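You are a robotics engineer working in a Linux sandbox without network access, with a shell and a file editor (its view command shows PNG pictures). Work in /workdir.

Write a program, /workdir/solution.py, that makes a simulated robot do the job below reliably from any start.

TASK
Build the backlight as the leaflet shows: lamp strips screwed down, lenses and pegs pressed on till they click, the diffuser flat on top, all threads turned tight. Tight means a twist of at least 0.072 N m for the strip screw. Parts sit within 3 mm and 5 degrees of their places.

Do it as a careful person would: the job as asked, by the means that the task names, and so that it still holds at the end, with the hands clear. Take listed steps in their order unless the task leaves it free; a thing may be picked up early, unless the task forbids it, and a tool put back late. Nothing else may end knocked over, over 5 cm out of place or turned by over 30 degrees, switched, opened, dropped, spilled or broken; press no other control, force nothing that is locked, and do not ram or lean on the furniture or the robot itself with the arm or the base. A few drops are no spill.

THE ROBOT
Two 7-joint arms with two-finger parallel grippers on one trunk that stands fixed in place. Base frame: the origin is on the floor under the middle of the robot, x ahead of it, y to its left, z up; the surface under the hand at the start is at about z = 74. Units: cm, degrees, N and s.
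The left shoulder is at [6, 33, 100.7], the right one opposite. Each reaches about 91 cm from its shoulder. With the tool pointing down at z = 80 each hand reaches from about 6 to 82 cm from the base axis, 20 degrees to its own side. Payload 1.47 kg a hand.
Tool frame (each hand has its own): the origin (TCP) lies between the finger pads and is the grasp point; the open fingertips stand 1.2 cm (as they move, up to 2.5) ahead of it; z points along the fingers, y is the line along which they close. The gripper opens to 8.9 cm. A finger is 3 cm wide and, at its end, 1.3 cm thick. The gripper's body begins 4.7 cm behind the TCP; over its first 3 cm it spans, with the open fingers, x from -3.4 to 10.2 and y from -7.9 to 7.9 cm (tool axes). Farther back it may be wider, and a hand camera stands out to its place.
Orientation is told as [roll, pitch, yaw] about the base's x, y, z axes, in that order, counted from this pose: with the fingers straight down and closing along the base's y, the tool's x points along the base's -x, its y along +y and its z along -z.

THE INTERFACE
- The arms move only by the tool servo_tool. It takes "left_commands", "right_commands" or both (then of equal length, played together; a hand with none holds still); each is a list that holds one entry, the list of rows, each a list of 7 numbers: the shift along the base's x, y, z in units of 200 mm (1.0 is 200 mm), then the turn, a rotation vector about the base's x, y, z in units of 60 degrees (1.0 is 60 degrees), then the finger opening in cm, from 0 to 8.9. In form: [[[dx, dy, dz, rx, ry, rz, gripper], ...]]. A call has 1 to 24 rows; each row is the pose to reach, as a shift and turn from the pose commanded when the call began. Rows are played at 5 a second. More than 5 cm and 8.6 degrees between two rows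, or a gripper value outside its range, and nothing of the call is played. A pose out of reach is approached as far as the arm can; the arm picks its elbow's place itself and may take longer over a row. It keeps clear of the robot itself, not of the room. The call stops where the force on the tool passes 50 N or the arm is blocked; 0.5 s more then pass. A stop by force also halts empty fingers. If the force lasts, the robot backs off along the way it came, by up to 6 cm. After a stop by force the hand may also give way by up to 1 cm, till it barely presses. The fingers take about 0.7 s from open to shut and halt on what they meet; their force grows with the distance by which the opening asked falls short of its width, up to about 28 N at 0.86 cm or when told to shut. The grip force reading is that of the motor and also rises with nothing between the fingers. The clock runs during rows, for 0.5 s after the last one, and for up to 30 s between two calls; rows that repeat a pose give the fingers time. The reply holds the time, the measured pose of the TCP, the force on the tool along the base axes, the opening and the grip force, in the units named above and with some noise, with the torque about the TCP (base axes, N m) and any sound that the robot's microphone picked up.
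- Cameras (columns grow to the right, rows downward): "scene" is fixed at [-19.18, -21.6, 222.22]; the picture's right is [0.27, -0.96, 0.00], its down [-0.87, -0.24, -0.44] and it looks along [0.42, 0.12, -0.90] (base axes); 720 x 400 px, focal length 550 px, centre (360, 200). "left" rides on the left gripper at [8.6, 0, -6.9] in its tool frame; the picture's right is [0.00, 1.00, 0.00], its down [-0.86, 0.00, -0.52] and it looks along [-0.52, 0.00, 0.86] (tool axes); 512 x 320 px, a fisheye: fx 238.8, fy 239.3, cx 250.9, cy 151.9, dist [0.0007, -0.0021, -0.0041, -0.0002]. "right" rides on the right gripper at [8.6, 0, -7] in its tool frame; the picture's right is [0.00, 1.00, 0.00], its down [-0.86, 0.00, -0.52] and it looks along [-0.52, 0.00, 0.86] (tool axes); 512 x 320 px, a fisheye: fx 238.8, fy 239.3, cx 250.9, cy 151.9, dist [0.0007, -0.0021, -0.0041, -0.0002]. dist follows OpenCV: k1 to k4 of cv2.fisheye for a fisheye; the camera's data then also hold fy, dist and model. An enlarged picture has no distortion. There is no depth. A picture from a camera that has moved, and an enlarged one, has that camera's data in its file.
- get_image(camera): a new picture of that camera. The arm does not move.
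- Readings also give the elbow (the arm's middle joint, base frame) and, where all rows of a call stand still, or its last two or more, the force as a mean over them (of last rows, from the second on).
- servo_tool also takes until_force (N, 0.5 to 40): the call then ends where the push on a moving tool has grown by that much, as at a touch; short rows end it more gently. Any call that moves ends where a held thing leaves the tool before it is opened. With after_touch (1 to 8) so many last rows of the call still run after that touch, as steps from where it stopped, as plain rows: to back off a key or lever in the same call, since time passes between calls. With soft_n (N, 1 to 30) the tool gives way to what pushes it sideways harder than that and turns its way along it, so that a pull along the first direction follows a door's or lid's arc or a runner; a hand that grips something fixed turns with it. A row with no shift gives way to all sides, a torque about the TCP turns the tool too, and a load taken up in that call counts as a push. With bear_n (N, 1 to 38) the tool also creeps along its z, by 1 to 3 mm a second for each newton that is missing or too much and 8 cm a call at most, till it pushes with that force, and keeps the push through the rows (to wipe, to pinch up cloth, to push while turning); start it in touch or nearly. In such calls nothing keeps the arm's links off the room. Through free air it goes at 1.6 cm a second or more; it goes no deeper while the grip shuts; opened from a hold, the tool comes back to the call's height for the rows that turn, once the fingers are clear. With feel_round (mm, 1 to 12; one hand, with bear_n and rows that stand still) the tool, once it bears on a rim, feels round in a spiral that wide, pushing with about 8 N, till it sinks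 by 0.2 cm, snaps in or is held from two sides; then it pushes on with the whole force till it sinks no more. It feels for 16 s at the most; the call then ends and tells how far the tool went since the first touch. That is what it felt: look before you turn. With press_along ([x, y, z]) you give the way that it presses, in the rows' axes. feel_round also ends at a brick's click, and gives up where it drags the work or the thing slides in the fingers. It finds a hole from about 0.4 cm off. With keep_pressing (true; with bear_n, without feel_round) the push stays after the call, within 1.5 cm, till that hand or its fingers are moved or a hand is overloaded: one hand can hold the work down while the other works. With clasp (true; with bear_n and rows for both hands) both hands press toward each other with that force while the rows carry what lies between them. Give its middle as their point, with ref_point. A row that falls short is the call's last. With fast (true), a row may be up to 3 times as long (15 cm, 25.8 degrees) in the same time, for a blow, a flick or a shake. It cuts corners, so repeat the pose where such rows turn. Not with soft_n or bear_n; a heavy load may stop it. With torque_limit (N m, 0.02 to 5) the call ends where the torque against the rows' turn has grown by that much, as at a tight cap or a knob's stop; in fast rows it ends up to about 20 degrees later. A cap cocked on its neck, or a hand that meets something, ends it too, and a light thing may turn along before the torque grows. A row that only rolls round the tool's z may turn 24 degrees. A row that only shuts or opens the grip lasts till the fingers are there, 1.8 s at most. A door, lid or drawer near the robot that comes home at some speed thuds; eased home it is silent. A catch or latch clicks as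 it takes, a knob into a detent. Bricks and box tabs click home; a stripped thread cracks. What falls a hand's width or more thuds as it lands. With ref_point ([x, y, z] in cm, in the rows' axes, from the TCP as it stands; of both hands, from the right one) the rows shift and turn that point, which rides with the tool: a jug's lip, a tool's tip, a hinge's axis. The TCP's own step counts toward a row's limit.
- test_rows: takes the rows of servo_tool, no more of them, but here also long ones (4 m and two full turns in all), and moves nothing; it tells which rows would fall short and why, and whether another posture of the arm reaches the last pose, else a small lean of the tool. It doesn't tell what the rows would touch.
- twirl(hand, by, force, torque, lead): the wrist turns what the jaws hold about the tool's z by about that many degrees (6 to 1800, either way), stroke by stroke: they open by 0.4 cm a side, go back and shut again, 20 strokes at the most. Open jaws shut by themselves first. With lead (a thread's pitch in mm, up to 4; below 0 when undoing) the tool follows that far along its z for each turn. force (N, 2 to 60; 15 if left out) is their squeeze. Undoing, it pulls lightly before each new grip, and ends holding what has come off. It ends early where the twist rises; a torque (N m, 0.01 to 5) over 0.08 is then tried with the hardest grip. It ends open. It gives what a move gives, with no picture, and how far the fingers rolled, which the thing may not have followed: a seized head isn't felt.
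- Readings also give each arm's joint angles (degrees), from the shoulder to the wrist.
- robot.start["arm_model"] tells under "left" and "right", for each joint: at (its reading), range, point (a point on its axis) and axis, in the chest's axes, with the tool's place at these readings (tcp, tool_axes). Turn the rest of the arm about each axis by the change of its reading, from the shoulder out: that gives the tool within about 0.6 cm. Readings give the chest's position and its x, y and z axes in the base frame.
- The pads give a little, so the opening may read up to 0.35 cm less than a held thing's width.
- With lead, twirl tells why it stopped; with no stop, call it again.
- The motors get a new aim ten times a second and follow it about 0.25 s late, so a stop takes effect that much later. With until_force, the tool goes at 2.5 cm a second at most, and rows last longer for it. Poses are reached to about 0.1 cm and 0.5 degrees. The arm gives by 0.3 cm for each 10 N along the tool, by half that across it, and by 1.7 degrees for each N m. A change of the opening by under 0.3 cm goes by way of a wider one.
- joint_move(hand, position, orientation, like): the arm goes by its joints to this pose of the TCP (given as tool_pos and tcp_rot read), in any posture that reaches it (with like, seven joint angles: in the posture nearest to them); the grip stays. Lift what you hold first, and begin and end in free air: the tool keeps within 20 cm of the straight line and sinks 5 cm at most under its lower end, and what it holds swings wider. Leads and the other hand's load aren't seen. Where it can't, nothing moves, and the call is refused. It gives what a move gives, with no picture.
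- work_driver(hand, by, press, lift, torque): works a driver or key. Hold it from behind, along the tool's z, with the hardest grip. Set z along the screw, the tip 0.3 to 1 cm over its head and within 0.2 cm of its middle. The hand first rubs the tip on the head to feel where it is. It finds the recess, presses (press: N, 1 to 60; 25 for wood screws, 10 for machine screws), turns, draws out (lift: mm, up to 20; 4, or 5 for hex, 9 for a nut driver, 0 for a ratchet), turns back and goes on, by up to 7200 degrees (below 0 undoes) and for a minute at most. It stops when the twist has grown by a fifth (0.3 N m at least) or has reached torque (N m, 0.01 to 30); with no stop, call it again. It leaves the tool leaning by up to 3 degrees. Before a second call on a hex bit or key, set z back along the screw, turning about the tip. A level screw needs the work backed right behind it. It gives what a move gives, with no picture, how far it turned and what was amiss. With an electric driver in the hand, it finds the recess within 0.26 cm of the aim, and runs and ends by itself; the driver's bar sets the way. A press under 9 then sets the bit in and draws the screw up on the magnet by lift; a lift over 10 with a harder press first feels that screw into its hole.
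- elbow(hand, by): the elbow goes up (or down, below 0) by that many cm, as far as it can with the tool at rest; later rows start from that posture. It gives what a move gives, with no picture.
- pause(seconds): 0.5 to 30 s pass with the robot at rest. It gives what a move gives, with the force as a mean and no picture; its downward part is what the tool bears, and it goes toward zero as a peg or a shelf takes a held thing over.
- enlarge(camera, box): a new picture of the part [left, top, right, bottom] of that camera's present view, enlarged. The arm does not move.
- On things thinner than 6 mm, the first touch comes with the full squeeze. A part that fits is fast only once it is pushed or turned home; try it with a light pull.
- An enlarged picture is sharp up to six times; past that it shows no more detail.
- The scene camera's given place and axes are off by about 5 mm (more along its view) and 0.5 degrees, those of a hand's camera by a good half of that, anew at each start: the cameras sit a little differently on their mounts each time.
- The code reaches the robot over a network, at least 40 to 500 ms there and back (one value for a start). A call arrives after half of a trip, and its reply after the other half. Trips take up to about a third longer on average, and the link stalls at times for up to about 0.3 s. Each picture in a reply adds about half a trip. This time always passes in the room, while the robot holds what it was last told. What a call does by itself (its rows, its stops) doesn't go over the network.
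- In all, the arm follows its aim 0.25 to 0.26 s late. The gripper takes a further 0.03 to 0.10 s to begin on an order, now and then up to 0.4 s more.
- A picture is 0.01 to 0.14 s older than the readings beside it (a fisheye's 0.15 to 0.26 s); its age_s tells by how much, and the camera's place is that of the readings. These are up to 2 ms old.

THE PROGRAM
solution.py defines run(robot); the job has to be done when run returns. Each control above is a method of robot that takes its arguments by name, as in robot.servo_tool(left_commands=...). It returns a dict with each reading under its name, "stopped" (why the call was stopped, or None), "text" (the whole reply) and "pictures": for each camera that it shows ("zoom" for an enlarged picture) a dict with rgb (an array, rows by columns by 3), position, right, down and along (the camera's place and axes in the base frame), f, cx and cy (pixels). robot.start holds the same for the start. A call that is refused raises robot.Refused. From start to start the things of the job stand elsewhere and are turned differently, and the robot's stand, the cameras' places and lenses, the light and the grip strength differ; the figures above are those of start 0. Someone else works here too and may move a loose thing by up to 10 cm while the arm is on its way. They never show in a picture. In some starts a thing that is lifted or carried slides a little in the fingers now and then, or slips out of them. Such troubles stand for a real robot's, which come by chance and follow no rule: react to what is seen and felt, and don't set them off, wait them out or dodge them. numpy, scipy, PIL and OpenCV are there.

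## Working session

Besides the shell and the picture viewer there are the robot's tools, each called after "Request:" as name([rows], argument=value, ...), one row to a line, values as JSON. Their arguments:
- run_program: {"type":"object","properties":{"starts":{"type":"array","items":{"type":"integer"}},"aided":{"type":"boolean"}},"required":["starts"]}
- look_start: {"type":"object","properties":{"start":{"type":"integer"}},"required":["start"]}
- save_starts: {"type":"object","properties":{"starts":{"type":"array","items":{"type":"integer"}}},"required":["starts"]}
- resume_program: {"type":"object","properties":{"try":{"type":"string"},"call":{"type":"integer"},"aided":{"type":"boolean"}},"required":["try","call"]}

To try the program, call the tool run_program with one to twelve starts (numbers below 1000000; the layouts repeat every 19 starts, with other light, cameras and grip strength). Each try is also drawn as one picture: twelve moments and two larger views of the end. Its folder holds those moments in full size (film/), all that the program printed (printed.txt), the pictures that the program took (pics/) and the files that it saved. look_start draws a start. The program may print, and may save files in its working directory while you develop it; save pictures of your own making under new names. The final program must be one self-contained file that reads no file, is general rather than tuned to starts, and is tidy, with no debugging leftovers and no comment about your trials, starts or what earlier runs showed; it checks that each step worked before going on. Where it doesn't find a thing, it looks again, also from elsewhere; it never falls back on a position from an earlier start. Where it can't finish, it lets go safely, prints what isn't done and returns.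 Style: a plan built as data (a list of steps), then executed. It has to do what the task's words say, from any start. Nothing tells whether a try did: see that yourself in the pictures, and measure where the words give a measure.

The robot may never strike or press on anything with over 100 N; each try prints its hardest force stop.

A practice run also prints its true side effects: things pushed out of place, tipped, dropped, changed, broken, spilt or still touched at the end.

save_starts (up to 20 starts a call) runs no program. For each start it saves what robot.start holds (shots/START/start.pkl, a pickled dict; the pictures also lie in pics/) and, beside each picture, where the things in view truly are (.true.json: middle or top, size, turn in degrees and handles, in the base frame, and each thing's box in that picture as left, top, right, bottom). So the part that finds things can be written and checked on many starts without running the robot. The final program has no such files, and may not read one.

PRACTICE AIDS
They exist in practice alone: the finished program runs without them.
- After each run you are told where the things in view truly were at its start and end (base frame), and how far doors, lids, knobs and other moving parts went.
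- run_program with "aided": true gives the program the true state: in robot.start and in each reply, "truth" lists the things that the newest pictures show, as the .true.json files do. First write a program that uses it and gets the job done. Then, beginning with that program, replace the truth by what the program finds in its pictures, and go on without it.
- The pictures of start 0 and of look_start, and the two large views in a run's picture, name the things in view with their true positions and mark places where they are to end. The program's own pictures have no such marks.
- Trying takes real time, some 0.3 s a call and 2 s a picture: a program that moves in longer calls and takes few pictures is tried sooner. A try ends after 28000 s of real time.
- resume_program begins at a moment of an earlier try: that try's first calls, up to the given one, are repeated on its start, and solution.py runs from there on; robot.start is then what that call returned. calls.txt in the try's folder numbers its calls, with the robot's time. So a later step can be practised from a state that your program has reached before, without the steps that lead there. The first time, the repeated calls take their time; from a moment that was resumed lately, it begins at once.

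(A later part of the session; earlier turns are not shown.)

```bash
cd /workdir; cat build.sh; cat ed.py; cat lg.sh; wc -l src/final/*; cat src/final/a_vision.py src/final/b_things.py
```

```text
#!/bin/bash
# build.sh dev [extra.py ...] | build.sh final
cd /workdir/src/final
if [ "$1" = final ]; then cat [a-g]_*.py | grep -v '#D$' > /workdir/solution.py
else shift; cat [a-g]_*.py z_dev.py > /workdir/solution.py; for f in "$@"; do cat /workdir/$f >> /workdir/solution.py; done; fi
cd /workdir && python3 -m py_compile solution.py && python3 -m pyflakes solution.py 2>/dev/null | head; wc -l solution.py
def sub(f,a,b,cnt=1):
    p='/workdir/src/final/'+f; s=open(p).read(); assert a in s,(f,a); open(p,'w').write(s.replace(a,b,cnt))
def between(f,a,b,new):
    p='/workdir/src/final/'+f; s=open(p).read(); i=s.index(a); j=s.index(b,i); open(p,'w').write(s[:i]+new+s[j:])
#!/bin/bash
# lg.sh RUN from to
sed -n "${2:-1},${3:-9999}p" /workdir/runs/$1/out.txt | sed -e 's/, /,/g' -e "s/'until_force'/uf/; s/'torque_limit'/tq/; s/'bear_n'/bn/; s/^   //; s/\.0\b//g" | cut -c1-${W:-190}
  331 src/final/a_vision.py
  145 src/final/b_things.py
  249 src/final/c_arm.py
  299 src/final/d_job.py
  275 src/final/e_take.py
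  513 src/final/f_steps.py
   49 src/final/g_run.py
   71 src/final/z_dev.py
 1932 total
"""Builds the television backlight: strips, screws, lenses, pegs and diffuser.

Things are found by fitting their edges to the hand cameras' pictures. The job is a list of steps
(see make_plan); each step checks its own result and is tried again after a mishap.
Lengths are in cm, angles in degrees and forces in N.
"""
from contextlib import suppress
from dataclasses import dataclass, field
from functools import cache
from heapq import heapify, heappop, heappush
from itertools import product

import cv2
import numpy as np
from scipy.optimize import least_squares, minimize
from scipy.spatial.transform import Rotation

X, Y, Z = np.eye(3)


class Mishap(Exception):
    """A step did not go as it should."""


class Stuck(Mishap):
    """The thing in the fingers holds fast."""


def check(condition, trouble):
    if not condition:
        raise Mishap(trouble)


# ---------------------------------------------------------------- geometry

def unit(v):
    return v / np.linalg.norm(v, axis=-1, keepdims=True)


def wrap(angle, near=0.0):
    """The same angle, within half a turn of `near`."""
    return near + (angle - near + 180) % 360 - 180


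def heading(angle):
    angle = np.radians(angle)
    return np.stack([np.cos(angle), np.sin(angle), 0 * angle], axis=-1)


def bearing(v):
    return np.degrees(np.arctan2(v[1], v[0]))


def apart(a, b):
    """Distance as seen from above."""
    return np.linalg.norm(np.asarray(a)[..., :2] - np.asarray(b)[..., :2], axis=-1)


def turn(vector):
    return Rotation.from_rotvec(vector, degrees=True).as_matrix()


class Frame:
    """A place and three axes (the columns of `axes`)."""

    def __init__(self, at=(0, 0, 0), axes=np.eye(3)):
        self.at, self.axes = np.array(at, float), axes

    def __call__(self, points):
        return self.at + np.asarray(points) @ self.axes.T

    def __matmul__(self, other):
        return Frame(self(other.at), self.axes @ other.axes)

    def local(self, points):
        return (np.asarray(points) - self.at) @ self.axes

    def inverse(self):
        return Frame(self.local([0, 0, 0]), self.axes.T)

    def moved(self, shift=(0, 0, 0), rotation=(0, 0, 0)):
        return Frame(self.at + shift, turn(rotation) @ self.axes)

    @property
    def yaw(self):
        return bearing(self.axes[:, 0])

    @property
    def tilt(self):
        return float(np.degrees(np.arccos(np.clip(self.axes[2, 2], -1, 1))))


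# ---------------------------------------------------------------- shapes

class Shape:
    def likeness(self, view, frame):
        return view.match(self, frame)


class Drawing(Shape):
    """Fixed edges: straight pieces, and level circles given as (x, y, z, radius)."""

    def __init__(self, lines=(), circles=(), pitch=0.5):
        points, tangents = [], []
        for a, b in np.array(lines, float):
            count = int(np.ceil(np.linalg.norm(b - a) / pitch))
            points += list(a + np.outer((np.arange(count) + 0.5) / count, b - a))
            tangents += [unit(b - a)] * count
        for *centre, radius in circles:
            points += [centre + radius * heading(a) for a in range(0, 360, 15)]
            tangents += [heading(a + 90) for a in range(0, 360, 15)]
        self.points, self.tangents = np.array(points), np.array(tangents)

    def edges(self, eye):
        return self.points, self.tangents


class Turned(Shape):
    """A body of revolution about z, given by its profile of (radius, height) from the bottom up."""

    def __init__(self, profile):
        self.r, self.h = np.array(profile, float).T

    def edges(self, eye, count=48):
        """Points and tangents of the rims and outlines that show from `eye`."""
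        r, h, dr, dh = self.r, self.h, np.diff(self.r), np.diff(self.h)
        toward, distance = bearing(eye), apart(eye, [0, 0])
        angles = np.arange(count) * 360 / count
        spokes = heading(toward + angles)
        limit = dh * r[:-1] + dr * (eye[2] - h[:-1])
        facing = np.outer(dh * distance, np.cos(np.radians(angles))) > limit[:, None]
        bends = abs(np.diff(np.degrees(np.arctan2(dh, dr))))
        points, tangents = [], []
        for i in range(1, len(r) - 1):
            smooth = 1 < bends[i - 1] < 40  # such a rim shows only as an outline
            shown = facing[i - 1] ^ facing[i] if smooth else facing[i - 1] | facing[i]
            shown &= np.arange(count) % round(r.max() / r[i]) == 0
            points += list(spokes[shown] * r[i] + Z * h[i])
            tangents += list(np.cross(Z, spokes[shown]))
        for i in np.flatnonzero(abs(limit) < abs(dh * distance)):
            graze = np.degrees(np.arccos(limit[i] / (dh[i] * distance)))
            foreshortened = np.hypot(dr[i], dh[i]) * distance / np.linalg.norm(eye)
            pieces = round(foreshortened * count / (2 * np.pi * r.max()))
            for spoke in heading(toward + graze), heading(toward - graze):
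                for share in (np.arange(pieces) + 0.5) / max(pieces, 1):
                    points.append(spoke * (r[i] + share * dr[i]) + Z * (h[i] + share * dh[i]))
                    tangents.append(unit(spoke * dr[i] + Z * dh[i]))
        points, tangents = np.array(points), np.array(tangents)
        rays = points + unit(eye - points) * np.linspace(0.03, 3, 60)[:, None, None]
        body = np.interp(rays[..., 2], h + np.arange(len(h)) * 1e-6, r, 0, 0)
        clear = (apart(rays, [0, 0]) > body - 0.02).all(axis=0) & (abs(tangents @ unit(eye)) < 0.9)
        return points[clear], tangents[clear]


class Rod(Turned):
    """A body of revolution about x."""

    SPINDLE = Frame(axes=turn(Y * 90))

    def edges(self, eye):
        return tuple(map(self.SPINDLE, super().edges(self.SPINDLE.local(eye))))


class Block:
    """A solid that reaches up to `top`, over these ranges of its frame's x and y."""

    def __init__(self, frame, x, y, top):
        self.top = frame @ Frame([np.mean(x), np.mean(y), top])
        self.half = np.array([np.ptp(x), np.ptp(y)]) / 2

    def is_under(self, point):
        return (abs(self.top.local(point)[:2]) < self.half).all()

    def gap(self, points):
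        """How far these points are from it; below zero within it."""
        x, y, z = np.moveaxis(self.top.local(points), -1, 0)
        beyond = np.array([abs(x) - self.half[0], abs(y) - self.half[1], z])
        return np.linalg.norm(beyond.clip(0), axis=0) + beyond.max(axis=0).clip(None, 0)


def walls(frame, x, y, thickness, top):
    sides = [((end, end + step), y) for end, step in zip(x, (thickness, -thickness))]
    sides += [(x, (end, end + step)) for end, step in zip(y, (thickness, -thickness))]
    return [Block(frame, *side, top) for side in sides]


def chain(corners, z):
    return [((*a, z), (*b, z)) for a, b in zip(corners, corners[1:])]


def rectangle(x, y, z):
    return chain([(x[0], y[0]), (x[1], y[0]), (x[1], y[1]), (x[0], y[1]), (x[0], y[0])], z)


def span(half):
    return -half, half


# ---------------------------------------------------------------- pictures

def sample(image, pixels):
    flat = np.reshape(pixels, (-1, pixels.shape[-2], 2)).astype(np.float32)
    values = cv2.remap(image, flat[..., 0], flat[..., 1], cv2.INTER_LINEAR)
    return values.reshape(*pixels.shape[:-1], -1)


class View:
    """A picture and its camera; `fix` (a shift and a turn) corrects how the camera is mounted."""

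    FAINT = 0.03  # an edge with this contrast counts half

    def __init__(self, picture, fix=np.zeros(6)):
        self.picture, self.rgb, self.tensors = picture, picture["rgb"], {}
        axes = np.c_[picture["right"], picture["down"], picture["along"]]
        self.camera = Frame(picture["position"], axes) @ Frame(fix[:3], turn(fix[3:]))

    def project(self, points):
        p, seen = self.picture, self.camera.local(points)
        if p.get("model") == "fisheye":
            off_axis = apart(seen, [0, 0]) + 1e-9
            angle = np.arctan2(off_axis, seen[..., 2])
            scale = angle * np.polyval([*p["dist"][::-1], 1], angle ** 2) / off_axis
            return seen[..., :2] * scale[..., None] * [p["f"], p["fy"]] + [p["cx"], p["cy"]]
        return seen[..., :2] / np.maximum(seen[..., 2:], 0.1) * p["f"] + [p["cx"], p["cy"]]

    def cast(self, pixels, z):
        """The points at height z that these pixels of an undistorted picture show."""
        p = self.picture
        flat = (np.asarray(pixels, float) - [p["cx"], p["cy"]]) / p["f"]
        rays = np.concatenate([flat, np.ones_like(flat[..., :1])], axis=-1) @ self.camera.axes.T
        return self.camera.at + rays * (z - self.camera.at[2]) / rays[..., 2:]

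    def scale(self, point):
        """Pixels per cm at this point."""
        return self.picture["f"] / np.linalg.norm(point - self.camera.at)

    def shows(self, points, margin=0):
        pixels, size = self.project(points), np.array(self.rgb.shape[1::-1])
        return ((pixels > margin) & (pixels < size - 1 - margin)).all(axis=-1)

    def colour(self, points):
        """The logarithms of red and of blue to green, and of green itself, at these points."""
        red, green, blue = np.log(np.median(sample(self.rgb, self.project(points)), axis=0) + 10)
        return np.array([red - green, blue - green, green])

    def from_above(self, centre, size, grain):
        """The square round `centre` as a camera at the same place would see it, looking down."""
        eye, count = self.camera.at, int(size / grain)
        cx, cy = (count - 1) / 2 + (eye - centre)[:2] * [1, -1] / grain
        flat = View(dict(rgb=None, position=eye, right=X, down=-Y, along=-Z,
                         f=(eye[2] - centre[2]) / grain, cx=cx, cy=cy))
        ground = flat.cast(np.mgrid[:count, :count].T, centre[2])
        blur = max(0.3, 0.4 * grain * self.scale(centre))
        flat.rgb = sample(cv2.GaussianBlur(self.rgb, (0, 0), blur), self.project(ground))
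        return flat

    def tensor(self, blur):
        """For each pixel: the edge's doubled direction (two numbers) and its squared contrast."""
        if blur not in self.tensors:
            shade = cv2.GaussianBlur(np.log(self.rgb.astype(np.float32) + 20), (0, 0), blur)
            gx, gy = (cv2.Sobel(shade, -1, *d) * (0.31 * blur) for d in ((1, 0), (0, 1)))
            parts = gx * gx - gy * gy, 2 * gx * gy, gx * gx + gy * gy
            self.tensors[blur] = np.dstack([part.mean(axis=2) for part in parts]).astype("f")
        return self.tensors[blur]

    def trace(self, points, tangents):
        """Where these edges lie in the picture, and the doubled directions of their normals."""
        pixels = self.project(points)
        dx, dy = unit(self.project(points + 0.01 * tangents) - pixels).T
        return pixels, np.c_[dy * dy - dx * dx, -2 * dx * dy]

    def contrast(self, points, tangents, blur):
        """How strong an edge the picture has along each of these edges."""
        pixels, normals = self.trace(points, tangents)
        found = sample(self.tensor(blur), pixels)
        return np.sqrt(np.abs(found[:, 2] + (found[:, :2] * normals).sum(axis=1)) / 2)

    def match(self, shape, frame):
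        """From 0 (chance) to 1: how well the picture's edges run along those of the shape."""
        points, tangents = shape.edges(frame.local(self.camera.at))
        shown = self.shows(frame(points))
        if shown.mean() < 0.3:
            return 0.0
        pixels, normals = self.trace(frame(points[shown]), tangents[shown] @ frame.axes.T)
        found = sample(self.tensor(1.5), pixels)
        return np.mean((found[:, :2] * normals).sum(axis=1) / (found[:, 2] + self.FAINT ** 2))


def search(view, shape, postures, centre, size, grain, least):
    """Where in the square round `centre` the shape may be: (match, frame), the best first."""
    outlines = [shape.edges(Frame(centre, axes).local(view.camera.at)) for axes in postures]
    reach = int(max(np.linalg.norm(points, axis=1).max() for points, _ in outlines) / grain) + 4
    flat = view.from_above(centre, size + 2 * reach * grain, grain)
    tensor = flat.tensor(1.0)
    directions = tensor[..., :2] / (tensor[..., 2:] + np.float32(View.FAINT ** 2))
    maps = []
    for axes, (points, tangents) in zip(postures, outlines):
        pixels, normals = flat.trace(centre + points @ axes.T, tangents @ axes.T)
        columns, rows = np.rint(pixels - flat.project(centre) + reach).astype(int).T
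        stencil = np.zeros((2 * reach + 1, 2 * reach + 1, 2), np.float32)
        np.add.at(stencil, (rows.clip(0, 2 * reach), columns.clip(0, 2 * reach)), normals)
        maps.append(cv2.matchTemplate(directions, stencil / len(points), cv2.TM_CCORR))
    best, which = np.max(maps, axis=0), np.argmax(maps, axis=0)
    peaks = np.argwhere((best >= cv2.dilate(best, np.ones((7, 7)))) & (best > least))
    found = [(best[row, column],
              Frame(flat.cast([column + reach, row + reach], centre[2]),
                    postures[which[row, column]])) for row, column in peaks]
    return sorted(found, key=lambda item: -item[0])


def refine(views, shape, frame, shifts=(X, Y), turns=(), blurs=(4.0, 2.0, 1.2)):
    """Moves the frame along `shifts` and about `turns` till the shape's edges fit the views."""
    for blur in blurs:
        outlines = [shape.edges(frame.local(view.camera.at)) for view in views]
        step = blur / min(view.scale(frame.at) for view in views)
        lever = np.radians(np.linalg.norm(outlines[0][0], axis=1).max())
        basis = step * np.array([[*s, 0, 0, 0] for s in shifts]
                                + [[0, 0, 0, *(t / lever)] for t in turns])

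        def misfit(amounts):
            trial = frame.moved(*np.split(amounts @ basis, 2))
            edges = [view.contrast(trial(points), tangents @ trial.axes.T, blur)
                     for view, (points, tangents) in zip(views, outlines)]
            return 1e-3 * amounts @ amounts - np.mean([np.log(e + 0.03).mean() for e in edges])

        simplex = np.vstack([np.zeros(len(basis)), 0.7 * np.eye(len(basis))])
        options = dict(initial_simplex=simplex, xatol=0.04, fatol=1.0)
        best = minimize(misfit, simplex[0], method="Nelder-Mead", options=options).x
        frame = frame.moved(*np.split(best @ basis, 2))
    return frame

# ---------------------------------------------------------------- the things of the job

# The pan's frame lies on the middle of its floor; x runs toward the strips' connectors.
PAN_HALF, PAN_WALL = (18.05, 11.3), 1.3
PAN_FLOOR = 0.88  # above the table
PAN_RIM, PAN_GUIDES = 2.32, 3.2  # above the floor
LANES = (4.5, -4.5)
LEDS = (-10.0, -3.6, 3.6, 10.0)
PINS = (-13.2, 12.0)
PEG_HOLES = (-12.5, -4.5, 4.5, 12.5)
PAN_HOLES = [(0, y, 0) for y in LANES] + [(x, 0, 0) for x in PEG_HOLES]
STRIP_WIDTH, STRIP_TOP, LED_TOP = 1.8, 0.2, 0.46
STRIP_SPANS = span(14.5), span(STRIP_WIDTH / 2)
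CONNECTOR, CONNECTOR_WIDTH = Frame([13.75, 0, 0.12]), 1.5  # where fingertips take it
DIFFUSER_HALF, DIFFUSER_THICKNESS = (17.45, 10.7), 0.2


def rim_piece(x, y):
    """The top of the pan's wall at one corner, up to the notches in the sides next to it."""
    outer, inner = PAN_HALF, np.subtract(PAN_HALF, PAN_WALL)
    corners = [(2.5, inner[1]), inner, (inner[0], 2.5), (outer[0], 2.5), outer, (2.5, outer[1])]
    return chain(np.multiply(corners + corners[:1] * (y < 0), [x, y]).tolist(), PAN_RIM)


PAN = Drawing([line for x in (1, -1) for y in (1, -1) for line in rim_piece(x, y)])
HOLE = Drawing(circles=[(0, 0, 0, 0.25)])
MIDDLE_HOLES = Drawing(circles=[(x, 0, 0, 0.25) for x in PEG_HOLES[1:3]])
LED = Drawing(circles=[(0, 0, 0, 0.36)])
# The frames of a strip and of the diffuser lie on the middles of their upper faces.
STRIP = Drawing(rectangle(*STRIP_SPANS, 0), [(x, 0, 0, 0.25) for x in (0, *PINS)]
                + [(x, 0, LED_TOP - STRIP_TOP, 0.36) for x in LEDS])
DIFFUSER = Drawing(rectangle(*map(span, DIFFUSER_HALF), 0))


class Screwdriver(Rod):
    """Its frame lies in its handle; x runs toward its tip. The handle's ends are orange."""

    def likeness(self, view, frame):
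        ends = [frame(X * end + 0.5 * heading(np.arange(0, 360, 30))) for end in (2.3, -5.9)]
        redness = min(view.colour(end)[0] for end in ends)
        return view.match(self, frame) - 3 * max(0, 0.25 - redness)


DRIVER_WIDTH, DRIVER_TIP = 3.2, Frame(X * 13.7)
DRIVER = Screwdriver([(0, -6.9), (0.9, -6.8), (1.45, -6.2), (1.65, -5.3), (1.6, -1.5), (1.3, 1),
                      (1.35, 3), (1, 3.6), (0.29, 3.6), (0.29, 12.6), (0.08, 13.7), (0, 13.7)])
# Its shaft, the shaft's end and the blades at its tip, as the camera of the hand sees them.
BIT = Drawing([line for side in (Y, -Y) for line in [(0.29 * side, 0.29 * side - 3 * Z)] + 4 * [
    (0.25 * side + [0.15, 0, -1.15], 0.06 * side + [0.28, 0, -1.15]),
    (0.27 * side + 0.03 * X, 0.06 * side + 0.05 * X),
    (0.05 * side + 0.08 * X, 0.01 * side + 0.27 * X)]], pitch=0.15)

# The strips come on a mat with a rim, two rails and a holder; a tray of cables lies beyond it.
# The mat's frame lies on the table under its middle; x runs away from the robot.
MAT_SPANS, TRAY_SPANS = (span(16), span(11.35)), ((19.8, 45), (-20.2, 11.9))
RAILS = [((x - 0.45, x + 0.45), (4.4, 10.65), 1.6) for x in span(7.07)]
HOLDER = (2.45, 13.8), (-4.5, 2.55), 1.4
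HOLDER_HOLES = [(x, y, 1.4) for x in (4, 8, 12.5) for y in (-3, 1)]
CRADLE = Frame([-3.6, -8.25, 1.8])  # where the screwdriver lies
DRIVER_ROOM = [((-10.3, 0.2), (-9.4, -7.6), 2.9), ((-9.5, -0.4), (-10.1, -6.9), 3.6),
               ((-9.6, -2.4), (-10.6, -6.4), 1.3), ((0, 10.4), (-8.9, -8.1), 2.4)]
CABLES = (21.8, 45), (-19.5, 11), 1.0
TABLE_SPANS = (-20.3, 50), (-130, 15.5)
MAT = Drawing(rectangle(span(15.9), span(11.2), 0.6) + rectangle(*HOLDER),
              [(*hole, 0.25) for hole in HOLDER_HOLES])


def mat_surfaces(mat):
    """What parts may lie on, on the mat and near it."""
    return [Block(mat, *block) for block in (HOLDER, *RAILS)] + [
        block for spans in (MAT_SPANS, TRAY_SPANS)
        for block in (Block(mat, *spans, 0.4), *walls(mat, *spans, 0.5, 0.8))]


def mat_clutter(mat, point):
    """The screwdriver, the cables, and the leaflet's slope, as near to the point as it may be."""
    leaflet = mat @ Frame(X * max(19, mat.local(point)[0] + 2.5), turn(Y * -55))
    blocks = [Block(mat, *block) for block in (*DRIVER_ROOM, CABLES)]
    return [*blocks, Block(leaflet, (0, 40), (-75, -21.5), 0)]


def spun(first, last, step):
    return [turn(Z * angle) for angle in np.arange(first, last, step)]


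UPRIGHT, INVERTED = [np.eye(3)], [turn(X * 180)]
LEANING = [axes @ turn(Y * 20) for axes in spun(0, 360, 45)]


class Part(Turned):
    """A sort of small part. Its frame lies on its axis, in the middle of its widest piece."""

    def __init__(self, name, profile, tint, brightness, bite, mark, mark_z, seat_z, rest=90):
        r, h = np.array(profile).T
        body = h[r == r.max()]
        super().__init__(np.c_[r, h - body.mean()])
        self.name, self.radius, self.foot = name, r.max(), body.mean()
        self.half_body, self.foot_width = np.ptp(body) / 2, 2 * r[h < 0.3].max()
        self.tint, self.brightness = tint, brightness  # log of red and of blue to green; green
        self.bite = bite  # how far the fingertips reach past the frame
        self.mark, self.mark_z = mark, mark_z  # what shows where it goes, and how high in the pan
        self.seat_z = seat_z + self.foot  # the height of its frame in the pan when it is home
        self.lying = [axes @ turn(Y * rest) for axes in spun(0, 360, 20)]

    def depth(self, frame):
        """How far its lowest point lies under its frame."""
        tilt = np.radians(frame.tilt)
        return (self.r * np.sin(tilt) - self.h * np.cos(tilt)).max()

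    def block(self, frame):
        """The room that it takes."""
        length = np.ptp(self.h) if not is_standing(frame) else 0
        half = span(max(self.radius, 0.7 * length))
        return Block(Frame(frame.at), half, half, self.depth(frame @ Frame(axes=INVERTED[0])))

    def likeness(self, view, frame):
        """The match of the edges, less what is wrong with the colour."""
        spots = self.radius * np.linspace(0.3, 0.85, 36)[:, None] * heading(np.arange(36) * 50)
        colour, (low, high) = view.colour(frame(spots)), np.log(np.add(self.brightness, 10))
        wrong = apart(colour, self.tint) + max(0, low - colour[2], colour[2] - high)
        return view.match(self, frame) - 3 * max(0, wrong - 0.13)


LENS = Part("lens", [(0, 0), (0.4, 0), (0.88, 0), (0.88, 0.68), (0.745, 0.86), (0, 0.86)],
            tint=(-0.09, 0.0), brightness=(70, 255), bite=0.08,
            mark=LED, mark_z=LED_TOP, seat_z=STRIP_TOP)
PEG = Part("peg", [(0, 0), (0.25, 0), (0.25, 0.6), (0.65, 0.6), (0.65, 1.5), (0.29, 1.5),
                   (0.07, 2.8), (0, 2.8)],
           tint=(0.11, -0.39), brightness=(50, 255), bite=0.25,
           mark=HOLE, mark_z=0, seat_z=-0.6)
SCREW = Part("screw", [(0, 0), (0.15, 0), (0.2, 0.04), (0.235, 0.12), (0.235, 0.65), (0.44, 0.65),
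                       (0.44, 1.0), (0.41, 1.06), (0.35, 1.1), (0.28, 1.1), (0, 1.1)],
             tint=(-0.02, 0.02), brightness=(0, 75), bite=0.22,
             mark=HOLE, mark_z=STRIP_TOP, seat_z=STRIP_TOP - 0.65, rest=69)


def is_upright(frame):
    return frame.tilt < 40


def is_standing(frame):
    """Upright or upside down."""
    return abs(frame.tilt - 90) > 50
```

```bash
cd /workdir; cat src/final/c_arm.py src/final/d_job.py
```

```text
# ---------------------------------------------------------------- an arm

OPEN = 8.9
FINGER_HALF_WIDTH = 1.6
FLIP = np.diag([1.0, -1.0, -1.0])


def tip_length(opening):
    """How far the fingertips stand ahead of the TCP."""
    return 5.5 * np.sqrt(1 - ((opening - 1.8) / 11) ** 2) - 3.0


@cache
def hand_points(width, play):
    """Points on the hand, in the tool's frame, as its fingers shut on a thing of this width."""
    across = np.linspace(*span(FINGER_HALF_WIDTH), 22)
    outline = [(x, up) for x in across for up in (0, 1)]
    outline += [(x, up) for x in span(FINGER_HALF_WIDTH) for up in np.r_[0.15:1.8:0.15, 2:7:0.5]]
    fingers = [(x, side * y / 2, tip_length(2) - up) for x, up in outline for side in (-1, 1)
               for y in np.linspace(width, width + play + (1.5 if up < 1 else 2.6), 4)]
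    body = [(x, y, -4.3) for x in (-3.6, 0, 3.6) for y in np.linspace(-8.8, 8.8, 13)]
    camera = [(11.2, y, z) for y in (-3, 0, 3) for z in (-4.5, -9)]
    wrist = [5 * heading(angle) - Z * z for angle in range(0, 360, 30) for z in (10, 15, 20)]
    return np.array(fingers + body + camera + wrist)


def downward(at, yaw):
    """The tool pointing down, with its camera on the side toward `yaw`."""
    return Frame(at, turn(Z * yaw) @ FLIP)


class Arm:
    """Moves one arm. A pose is x, y, z, roll, pitch and a yaw that counts the wrist's windings."""

    WRIST_RANGE = 155  # either way, with the tool pointing down

    def __init__(self, robot, side):
        self.robot, self.side, self.sign = robot, side, 1 if side == "left" else -1
        self.shoulder = np.array([6.0, 33.0 * self.sign, 100.7])
        self.fix = np.zeros(6)  # the correction of its camera's mounting
        self.grip = OPEN
        self.load = self.held = None  # the shape in the fingers, and its frame in the tool's
        self.lean = 0  # the tool's lean at which that thing can be set down
        self.clicked = False
        self.read(robot.start)
        self.eye = View(robot.get_image(camera=side)["pictures"][side])
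        self.eye.camera = self.tool.inverse() @ self.eye.camera

    def read(self, reply):
        self.reply = reply  #D
        at, angles, self.joints, self.opening, self.force = (
            reply[f"{self.side}_{name}"]
            for name in ("tool_pos", "tcp_rot", "joint angles", "opening", "contact_force"))
        turned = Rotation.from_euler("xyz", angles, degrees=True).as_matrix()
        self.tool = Frame(at, turned @ np.diag([-1.0, 1.0, -1.0]))
        self.pose = self.pose_of(self.tool, self.sign * self.joints[6])
        self.clicked |= "heard: snap" in reply["text"]

    def outward(self, point):
        return bearing(point - self.shoulder)

    def pose_of(self, tool, winding=None):
        """The wrist is wound least with the tool down, but far round with the hand lying flat."""
        roll, pitch, yaw = Rotation.from_matrix(tool.axes @ FLIP).as_euler("xyz", degrees=True)
        if winding is None:
            winding = 170 * self.sign * (abs(roll) > 30)
        return np.r_[tool.at, roll, pitch, wrap(yaw, self.outward(tool.at) + winding)]

    def margin(self, *points):
        """By how much the worst of these points lies within the reach of the upright tool."""
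        distance = apart(points, self.shoulder)
        return min(distance.min() - 23, 71 - distance.max())

    def within(self, point, nearest, farthest):
        """The point, moved into this range of distances from the shoulder."""
        distance = apart(point, self.shoulder)
        return point + heading(self.outward(point)) * (np.clip(distance, nearest, farthest) - distance)

    def can_face(self, tool):
        return abs(wrap(tool.yaw - self.outward(tool.at))) < self.WRIST_RANGE

    def rows(self, poses, grips=None):
        turns = Rotation.from_euler("xyz", np.array(poses)[:, 3:], degrees=True)
        turns = turns * Rotation.from_euler("xyz", self.pose[3:], degrees=True).inv()
        shifts = np.array(poses)[:, :3] - self.pose[:3]
        grips = grips or [self.grip] * len(poses)
        rows = np.c_[shifts / 20, turns.as_rotvec(degrees=True) / 60, grips]
        return {f"{self.side}_commands": [rows.tolist()]}

    def servo(self, poses, grips=None, **options):
        """Plays one call; tells whether it ended at the force or the torque that was asked."""
        try:
            reply = self.robot.servo_tool(**self.rows(poses, grips), **options)
        except self.robot.Refused as refusal:
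            raise Mishap(f"the {self.side} arm's move was refused: {refusal}")
        self.read(reply)
        self.say(options) if options or reply["stopped"] or "heard" in reply["text"] else None  #D
        dropped = "left the tool" in reply["text"]
        self.check_load(dropped)
        if dropped:  # the robot tells late of a loss that is known already
            return self.servo(poses, grips, **options)
        expected = "feel_round" in options and "it sank" in reply["text"]
        check(not reply["stopped"] or "asked" in reply["stopped"] or expected, reply["stopped"])
        return bool(reply["stopped"])

    def follow(self, stops, step=4.5, swing=8.0, rest=1, **options):
        """Goes through these poses; tells whether it ended early, as `options` ask."""
        while True:
            poses = [self.pose]
            for stop in stops:
                change = stop - poses[-1]
                count = max(0.5, np.linalg.norm(change[:3]) / step, abs(change[3:]).sum() / swing)
                poses += list(np.linspace(poses[-1], stop, int(np.ceil(count)) + 1)[1:])
            poses = poses[1:] + poses[-1:] * rest
            batch, stops = (poses, []) if len(poses) <= 24 else (poses[:20], poses[20:len(poses) - rest])
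            if self.servo(batch, **options):
                return True
            miss = batch[-1] - self.pose
            log("   SHORT", self.pose, batch[-1], np.array(self.joints), [l for l in self.reply["text"].split("\n") if "hand" in l]) if np.linalg.norm(miss[:3]) > 2 or abs(wrap(miss[3:])).max() > 20 else None  #D
            check(np.linalg.norm(miss[:3]) < 2 and abs(wrap(miss[3:])).max() < 20,
                  f"the {self.side} arm fell short")
            if not stops:
                return False

    def move(self, *tools, **options):
        return self.follow([self.pose_of(tool) for tool in tools], **options)

    def shift(self, vector, **options):
        return self.follow([self.pose + np.r_[vector, 0, 0, 0]], **options)

    def route(self, tool, height):
        """Up to `height` at least, across with little lean and wide of the shoulder, and down."""
        if self.load is DRIVER:
            height += max(0, (self.held @ DRIVER_TIP).at[2] - tip_length(2))
        end = self.pose_of(tool)
        start, over = self.pose.copy(), end.copy()
        top = max(start[2], end[2], height)
        start[2], over[2] = np.clip([start[2] + 6, end[2] + 6], height, top)
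        first, last = (np.r_[self.within(p[:3], 25, 70), p[3], np.clip(p[4], -20, 1), p[5]]
                       for p in (start, over))
        nearest = min(32, apart([first, last], self.shoulder).mean())
        middle = (first + last) / 2
        middle[:3] = self.within(np.r_[middle[:2], top], nearest, 70)
        stops = [start, first, middle, last, over, end]
        return [a for a, b in zip(stops, stops[1:]) if (a != b).any()] + [end]

    def raise_elbow(self):
        """The elbow drifts down as the hand goes to and fro, and the wrist loses range by that."""
        if abs(self.joints[4]) > 35 and self.tool.tilt > 155:
            was = self.joints  #D
            with suppress(self.robot.Refused):
                self.read(self.robot.elbow(hand=self.side, by=30))
            log("   elbow", self.side, np.array(was), np.array(self.joints))  #D

    def travel(self, tool, height, grip=None):
        self.grip = self.grip if grip is None else grip
        self.raise_elbow()
        self.follow(self.route(tool, height), step=3 if self.load else 4.5, rest=2)
        self.raise_elbow()

    def reaches(self, *tools):
        """Asks the robot whether the arm can go to the first pose and on through the others."""
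        stops = [self.pose, *self.route(tools[0], 0), *map(self.pose_of, tools[1:])]
        poses = [pose for a, b in zip(stops, stops[1:]) for pose in np.linspace(a, b, 4)[1:]]
        reply = self.robot.test_rows(**self.rows(poses))
        log("   REFUSED", self.side, self.pose, self.reply[self.side + "_joint angles"], stops[-1], reply["text"][:400].replace("\n", "|")) if "would fall short" in reply["text"] else None  #D
        return "would fall short" not in reply["text"]

    def settle(self, tool, within=0.05):
        """Creeps onto the pose, since the joints stick a little."""
        for _ in range(6):
            miss = self.pose_of(tool) - self.pose
            if np.linalg.norm(miss * [1, 1, 1, 0.05, 0.05, 0.1]) < within:
                break
            self.follow([self.pose + 0.6 * miss], rest=0)
        log("   settled", _, self.pose_of(tool) - self.pose)  #D
        check(np.linalg.norm(tool.at - self.tool.at) < 0.25, f"the {self.side} arm is held up")

    def point(self, tip, target):
        """Creeps till `tip`, which is given in the tool's frame, is at the target."""
        for _ in range(10):
            miss = target - self.tool(tip)
            if np.linalg.norm(miss) < 0.07:
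                break
            self.shift(0.6 * miss, rest=0)
        log("   pointed", _, target - self.tool(tip))  #D

    def set_grip(self, opening):
        self.grip = opening
        self.servo([self.pose] * 3)

    def grasp(self, shape, frame, width):
        """Shuts on the thing at `frame`, which the fingers then centre."""
        self.held = self.tool.inverse() @ frame
        self.held.at[1] *= abs(self.held.at[1]) > 0.3
        self.set_grip(max(0, width - 1.2))
        log("   grasp", self.opening, width, self.held.at)  #D
        if abs(self.opening - width) > (0.4 if shape in (STRIP, DRIVER) else min(0.2, width / 2)):
            self.release(width + 1.0)
            raise Mishap("the fingers did not shut on the thing as they should")
        self.load = shape

    def lift(self):
        if self.shift(Z * 3, step=1.0, until_force=4.5):
            self.release(self.opening + 1.0)
            raise Stuck("it does not come loose")

    def revolve(self, point, angle, step, **options):
        """Turns the tool about the plumb line through the point; tells whether it ended early."""
        pivot, angles = Frame(point), np.linspace(0, angle, int(np.ceil(abs(angle) / step)) + 1)
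        return self.move(*[pivot.moved(rotation=Z * angle) @ pivot.inverse() @ self.tool
                           for angle in angles[1:]], **options)

    def check_load(self, dropped=False):
        if self.load and (dropped or self.opening < self.grip + 0.1):
            self.load = None
            raise Mishap(f"the {self.side} hand lost what it held")

    def release(self, opening):
        self.load = None
        self.set_grip(opening)

    def zoom(self, point, size):
        """An enlarged picture of about `size` cm round the point."""
        point = self.tool.local(point)
        middle, half = self.eye.project(point), max(16, size * self.eye.scale(point) / 2)
        limits = np.tile(self.eye.rgb.shape[1::-1], 2)
        box = np.rint(np.r_[middle - half, middle + half].clip(0, limits)).astype(int)
        check((box[2:] - box[:2]).min() > 10, "the place to look at is out of sight")
        reply = self.robot.enlarge(camera=self.side, box=box.tolist())
        return View(reply["pictures"]["zoom"], self.fix)

    def peer(self, point, distance):
        """Brings the camera straight over the point, with the wrist at a comfortable place."""
        def effort(yaw):
            wrist = point - 11 * heading(yaw)
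            return (max(0, abs(apart(wrist, self.shoulder) - 47) - 9) + max(0, 30 - wrist[0])
                    + abs(yaw - self.pose[5]) / 60)

        yaw = min(self.outward(point) + np.arange(-120, 121, 15), key=effort)
        axes = turn(Z * yaw) @ turn(Y * -19) @ FLIP
        tool = Frame(point + Z * distance - axes @ self.eye.camera.at, axes)
        self.travel(tool, 0, None if self.load else OPEN)

    def park(self):
        spot = self.shoulder + [24, 22 * self.sign, 0]
        self.travel(downward(spot, self.outward(spot)), 0)


# ---------------------------------------------------------------- the workplace

SURE = 0.68  # a likeness above this is seldom a mistake


@dataclass
class Sighting:
    shape: object
    frame: Frame
    likeness: float
    blocked: list = field(default_factory=list)  # where the fingertips were kept from going
    refused: set = field(default_factory=set)  # the postures in which an arm does not reach it


def sight(view, shape, frame, size, least, postures=UPRIGHT):
    """The shape's frame in the square round where it is expected, or None."""
    grain = 1.6 / view.scale(frame.at)
    found = search(view, shape, [axes @ frame.axes for axes in postures], frame.at, size, grain, 0.2)
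    fits = [refine([view], shape, guess, turns=[Z] * (len(postures) > 1), blurs=(2.0, 1.2))
            for _, guess in found[:3]]
    best = max(fits, key=lambda fit: view.match(shape, fit), default=None)
    note("sight", [view], shape, best, frame) if size != 2.4 else None  #D
    return best if best and view.match(shape, best) > least else None


def with_slope(views, shape, frame):
    """The frame of a long thing, with its height and slope refined if that fits clearly better."""
    fits = [frame] + [refine(views, shape, frame, (X, Y, Z), [frame.axes[:, 1], Z], blurs)
                      for blurs in ((2.0, 1.2), (4.0, 2.0, 1.2))]
    return max(fits, key=lambda fit: views[-1].match(shape, fit) + 0.05 * (fit is frame))


def fit_part(views, part, frame):
    """Refines a part's frame, either way round; leaning or upside down only if that fits better."""
    first, last = (unit(view.camera.at - frame.at) for view in (views[0], views[-1]))
    shifts = (X, Y, Z) if first @ last < 0.92 else (X, Y)
    fits = []
    for guess in frame, frame @ Frame(axes=INVERTED[0]):
        if is_standing(guess):
            plumb = Frame(guess.at, (UPRIGHT if is_upright(guess) else INVERTED)[0])
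            fits.append(refine(views, part, plumb, shifts))
        if is_upright(guess):
            fits.append(refine(views, part, guess, shifts, (X, Y), (6.0, 3.0, 1.5)))
        if not is_standing(guess):
            turns = [Z, unit(np.cross(Z, guess.axes[:, 2]))]
            fits += [refine(views, part, guess, shifts, turns[:n + 1]) for n in range(len(views))]
    log("      fits", [(round(fit.tilt), round(np.mean([view.match(part, fit) for view in views]), 2).item()) for fit in fits]) if len(views) > 1 else None  #D
    return max(fits, key=lambda fit: np.mean([view.match(part, fit) for view in views]) - doubt(fit))


def doubt(frame):
    """By how much a part must fit better in this posture than upright."""
    return np.interp(frame.tilt, [0, 1, 7, 40, 140, 180], [0, 1, 0.08, 0.05, 0.05, 0.11])


def identify(view, part, ground):
    """The frame of such a part near this point of the ground, however it lies, or None."""
    fits = []
    for postures in UPRIGHT, LEANING, part.lying:
        middle = ground + Z * part.depth(Frame(axes=postures[0]))
        fits += [fit_part([view], part, guess)
                 for _, guess in search(view, part, postures, middle, 3, 0.035, 0.3)[:1]]
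    best = max(fits, key=lambda fit: part.likeness(view, fit) - doubt(fit), default=None)
    note("identify", [view], part, best)  #D
    return best if best and part.likeness(view, best) > 0.55 else None


def crossing(views, points):
    """Where the lines of sight through these points meet; if nearly parallel, at the first point."""
    across = [np.eye(3) - np.outer(ray, ray)
              for ray in (unit(point - view.camera.at) for view, point in zip(views, points))]
    across[0] += 0.015 * np.eye(3)
    return np.linalg.solve(sum(across), sum(a @ point for a, point in zip(across, points)))


class Bench:
    """Knows where things are, and finds them."""

    def __init__(self, robot):
        self.robot = robot
        self.left, self.right = self.arms = Arm(robot, "left"), Arm(robot, "right")
        self.active = None
        self.table = 74.0
        self.pan = self.mat = self.cradle = None
        self.fumbles = []  # where the fingers failed to grip a long thing
        self.trouble = None  # where the last mishap happened
        self.wanted = {STRIP: len(LANES), SCREW: len(LANES), LENS: len(LANES) * len(LEDS),
                       PEG: len(PEG_HOLES)}
        self.fitted = []  # shapes, with their places in the pan
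        self.sightings, self.mistaken, self.surveys = [], [], 0

    @property
    def clear_height(self):
        """The height of the TCP at which the fingers and their load pass over everything."""
        return self.table + 8.0

    def use(self, arm):
        """Sends the other arm aside, if that one was at work; with a load it stays over the table."""
        other = self.other(arm)
        if self.active is not arm and other.load:
            aside = np.r_[self.pan(X * -31 * other.sign)[:2], self.clear_height]
            other.travel(Frame(aside, other.tool.axes), self.clear_height)
        elif self.active is not arm:
            other.park()
        self.active = arm
        return arm

    def arm_for(self, *points):
        """The arm that reaches these points best; the one at work, if it does so easily."""
        return max(self.arms, key=lambda arm: min(arm.margin(*points), 5) + (arm is self.active))

    def look_down(self, point, distance):
        """Brings the camera of an empty hand straight over the point; gives that arm."""
        arm = self.arm_for(point)
        arm = self.use(self.other(arm) if arm.load else arm)
        arm.peer(point, distance)
        return arm

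    def other(self, arm):
        return self.left if arm is self.right else self.right

    def locate(self, shape, postures, first, height):
        """The frame of a large thing that lies at about this height over the table.

        After a mishap it is looked for in the pan and where that was; then from over `first`, and
        then all over the table.
        """
        lookouts = sorted(([x, y] for x in (36, 52) for y in range(-60, 61, 20)),
                          key=lambda spot: apart(spot, first))
        loose = shape not in (PAN, MAT)
        dropped = loose and self.trouble is not None
        for spot in ([self.pan.at, self.trouble] if dropped else []) + [first, *lookouts]:
            spot = np.r_[spot[:2], self.table]
            view = self.look_down(spot, 37).zoom(spot, 48)
            hits = [frame for _, frame in search(view, shape, postures, spot + Z * height, 30, 0.2, 0.25)
                    if not self.is_fitted(shape, frame.at)]
            fits = [refine([view], shape, frame, turns=[Z], blurs=(2.0, 1.2))
                    for frame in sorted(hits[:150], key=lambda hit: -shape.likeness(view, hit))[:6]]
            best = max(fits, key=lambda fit: shape.likeness(view, fit), default=None)
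            if best and loose:
                best = with_slope([view], shape, best)
            note("locate", [view], shape, best)  #D
            if best and shape.likeness(view, best) > 0.55:
                return best
        raise Mishap("it was not found")

    def marks(self):
        """The round things that show in the pan: fitted parts, and the holes that are still open."""
        parts = [(*(place + Z * shape.half_body), shape.radius)
                 for shape, place in self.fitted if shape is not STRIP]
        holes = [(*hole, 0.25) for hole in PAN_HOLES if all(apart(hole, part) > 1 for part in parts)]
        marks = Drawing(circles=parts + holes)
        marks.name = "PAN_MARKS"  #D
        return marks

    def find_pan(self):
        """Finds the pan's rim in a wide view, then the marks on its floor in a close one."""
        pan = self.locate(PAN, spun(-135, -44, 2), self.pan.at if self.pan else (42, -14), PAN_FLOOR)
        view = self.active.zoom(pan.at, 28)
        self.pan = sight(view, self.marks(), pan, 4, 0.4, spun(-1, 1.1, 0.5)) or pan
        return view

    def find_mat(self):
        """Without it, what is in the fingers' way there has to be found by touch."""
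        with suppress(Mishap):
            self.mat = self.locate(MAT, spun(-20, 21, 2), self.pan([-32, 2, 0]), 0)

    def feel_floor(self):
        """Takes the heights from a touch on the pan's floor."""
        arm = self.use(self.arm_for(self.pan.at))
        arm.travel(downward(self.pan.at + Z * 4.5, arm.outward(self.pan.at)), self.clear_height, 0)
        check(arm.shift(Z * -4, step=0.2, until_force=3), "the pan's floor was not felt")
        floor = arm.tool.at[2] - tip_length(arm.opening)
        log("floor", floor)  #D
        arm.shift(Z * 5)
        self.table, self.pan.at[2] = floor - PAN_FLOOR, floor

    def calibrate(self, arm):
        """Corrects the mounting of the arm's camera by the pan's holes, seen from several sides."""
        self.use(arm)
        seen = []
        for along, height, side in (-4, 18, 0), (-1, 9, 0), (-6, 9, 100), (-11, 9, 0), (-6, 9, -100):
            middle = self.pan([along, 0, 0])
            arm.travel(downward(middle + Z * height, arm.outward(middle) + side), 0, OPEN)
            view = arm.zoom(middle, 17)
            for hole in PAN_HOLES:
                if view.shows(self.pan(hole), margin=30):
                    found = sight(view, HOLE, Frame(self.pan(hole)), 2.4, 0.6)
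                    seen += [(view, hole, view.project(found.at))] if found else []
        check(len(seen) >= 12, f"the {arm.side} camera saw too few of the pan's holes")

        def pan_of(x):
            return self.pan.moved([x[6], x[7], 0], Z * x[8])

        def misfits(x):
            errors = [(View(view.picture, x[:6]).project(pan_of(x)(hole)) - pixel)
                      / view.scale(self.pan(hole)) / 0.02 for view, hole, pixel in seen]
            return np.r_[np.ravel(errors), x[:6] / 0.4]

        fit = least_squares(misfits, least_squares(misfits, np.zeros(9)).x, loss="cauchy")
        log("calibrated", arm.side, len(seen), fit.x, np.sort(abs(fit.fun))[[len(fit.fun) // 2, -5, -1]] * 0.02)  #D
        check(np.median(abs(fit.fun)) < 2, f"the {arm.side} camera's pictures disagree")
        arm.fix, self.pan = fit.x[:6], pan_of(fit.x)

    def surfaces(self):
        spans = [span(half) for half in PAN_HALF]
        pan = [Block(self.pan, *spans, 0), *walls(self.pan, *spans, PAN_WALL, PAN_RIM)]
        return pan + (mat_surfaces(self.mat) if self.mat else [])

    def ground(self, point):
        """How high a thing stands there."""
        tops = [block.top.at[2] for block in self.surfaces() if block.is_under(point)]
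        return max(tops, default=self.table)

    def obstacles(self, point, foot):
        """What stands round the thing at this point and rises above its foot."""
        blocks = self.surfaces() + walls(self.pan, *map(span, PAN_HALF), 0.5, PAN_GUIDES)
        blocks += [s.shape.block(s.frame) for s in self.sightings
                   if s.likeness > SURE and apart(s.frame.at, point) > 0.8]
        for shape, place in self.fitted:
            frame = self.pan @ Frame(place)
            blocks.append(Block(frame, *STRIP_SPANS, 0) if shape is STRIP else shape.block(frame))
        blocks += mat_clutter(self.mat, point) if self.mat else []
        return [block for block in blocks if block.top.at[2] > foot + 0.15
                and block.gap(point) < 4 + 6 * (block.top.at[2] - foot)]

    def is_fitted(self, shape, point):
        return any(other is shape and apart(point, self.pan(place)) < (3 if shape is STRIP else 0.8)
                   for other, place in self.fitted)

    def is_known(self, shape, point):
        return self.is_fitted(shape, point) or any(
            s.shape is shape and apart(s.frame.at, point) < 1.3 for s in self.sightings + self.mistaken)

    def distrust(self, point):
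        """Bolts beside the table and the holder's holes look like screws."""
        if not self.mat:
            return 0
        on_table = Block(self.mat, *TABLE_SPANS, 0).is_under(point)
        return 0.2 * (apart(self.mat(HOLDER_HOLES), point).min() < 0.6) if on_table else 1

    def scan(self, spot, any_posture=True):
        """Looks for loose parts round a spot of the table, in four enlarged pictures."""
        spot = np.r_[spot[:2], self.table]
        arm = self.look_down(spot, 32)
        for tile in [spot + [x, y, 0] for x in (-6.7, 6.7) for y in (-6.7, 6.7)]:
            view = arm.zoom(tile, 18)
            for part in filter(self.wanted.get, (SCREW, LENS, PEG)):
                middle = tile + Z * (0.3 + part.foot)
                postures = UPRIGHT + (INVERTED + part.lying) * any_posture
                hits = search(view, part, postures, middle, 15, part.radius / 11, 0.45)
                for _, frame in sorted(hits, key=lambda hit: -part.likeness(view, hit[1]))[:8]:
                    if not self.is_known(part, frame.at) and part.likeness(view, frame) > 0.3:
                        self.note_sighting(view, part, frame)

    def note_sighting(self, view, part, frame):
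        middle = view.cast(view.project(frame.at), self.ground(frame.at) + part.depth(frame))
        turns = [] if is_standing(frame) else [Z]
        frame = refine([view], part, Frame(middle, frame.axes), turns=turns, blurs=[1.5])
        likeness = part.likeness(view, frame) - doubt(frame) - self.distrust(frame.at)
        note("scan", [view], part, frame) if likeness > 0.5 else None  #D
        if likeness > 0.5:
            self.sightings.append(Sighting(part, frame, likeness))

    def survey(self):
        """Scans the table till all parts are seen; the next time from other places, and harder."""
        shift = [(0, 0), (-4, 8), (3, -8)][self.surveys % 3]
        self.surveys += 1
        self.sightings, self.mistaken = [], []
        for x, beside in (33, 16), (33, 40), (59, 40), (59, 16), (59, -8), (33, -8), (33, -32), (59, -32):
            self.scan(np.add([x, self.pan.at[1] + beside], shift), self.surveys > 1)
            sure = [s.shape for s in self.sightings if s.likeness > SURE]
            if all(sure.count(part) >= self.wanted[part] for part in (SCREW, LENS, PEG)):
                break
        report(self)  #D

    def next_sighting(self, shape):
        """Of the likeliest sightings: one in the pan, where it is in the way, or the leftmost."""
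        def likeliest():
            ranked = sorted((s for s in self.sightings if s.shape is shape), key=lambda s: -s.likeness)
            return [s for s in ranked[:self.wanted[shape]] if s.likeness > ranked[0].likeness - 0.3]

        if not likeliest():
            self.survey()
        check(likeliest(), "no loose one was found")
        return max(likeliest(), key=lambda s: (self.in_pan(s.frame.at), s.frame.at[1]))

    def in_pan(self, point):
        return bool((abs(self.pan.local(point)[:2]) < PAN_HALF).all())

    def forget(self, sighting):
        self.sightings = [s for s in self.sightings if s.shape is not sighting.shape
                          or apart(s.frame.at, sighting.frame.at) > 1.3]

    def give_up(self, sighting):
        """It is not looked for there again, till the next survey."""
        self.forget(sighting)
        self.mistaken.append(sighting)
```

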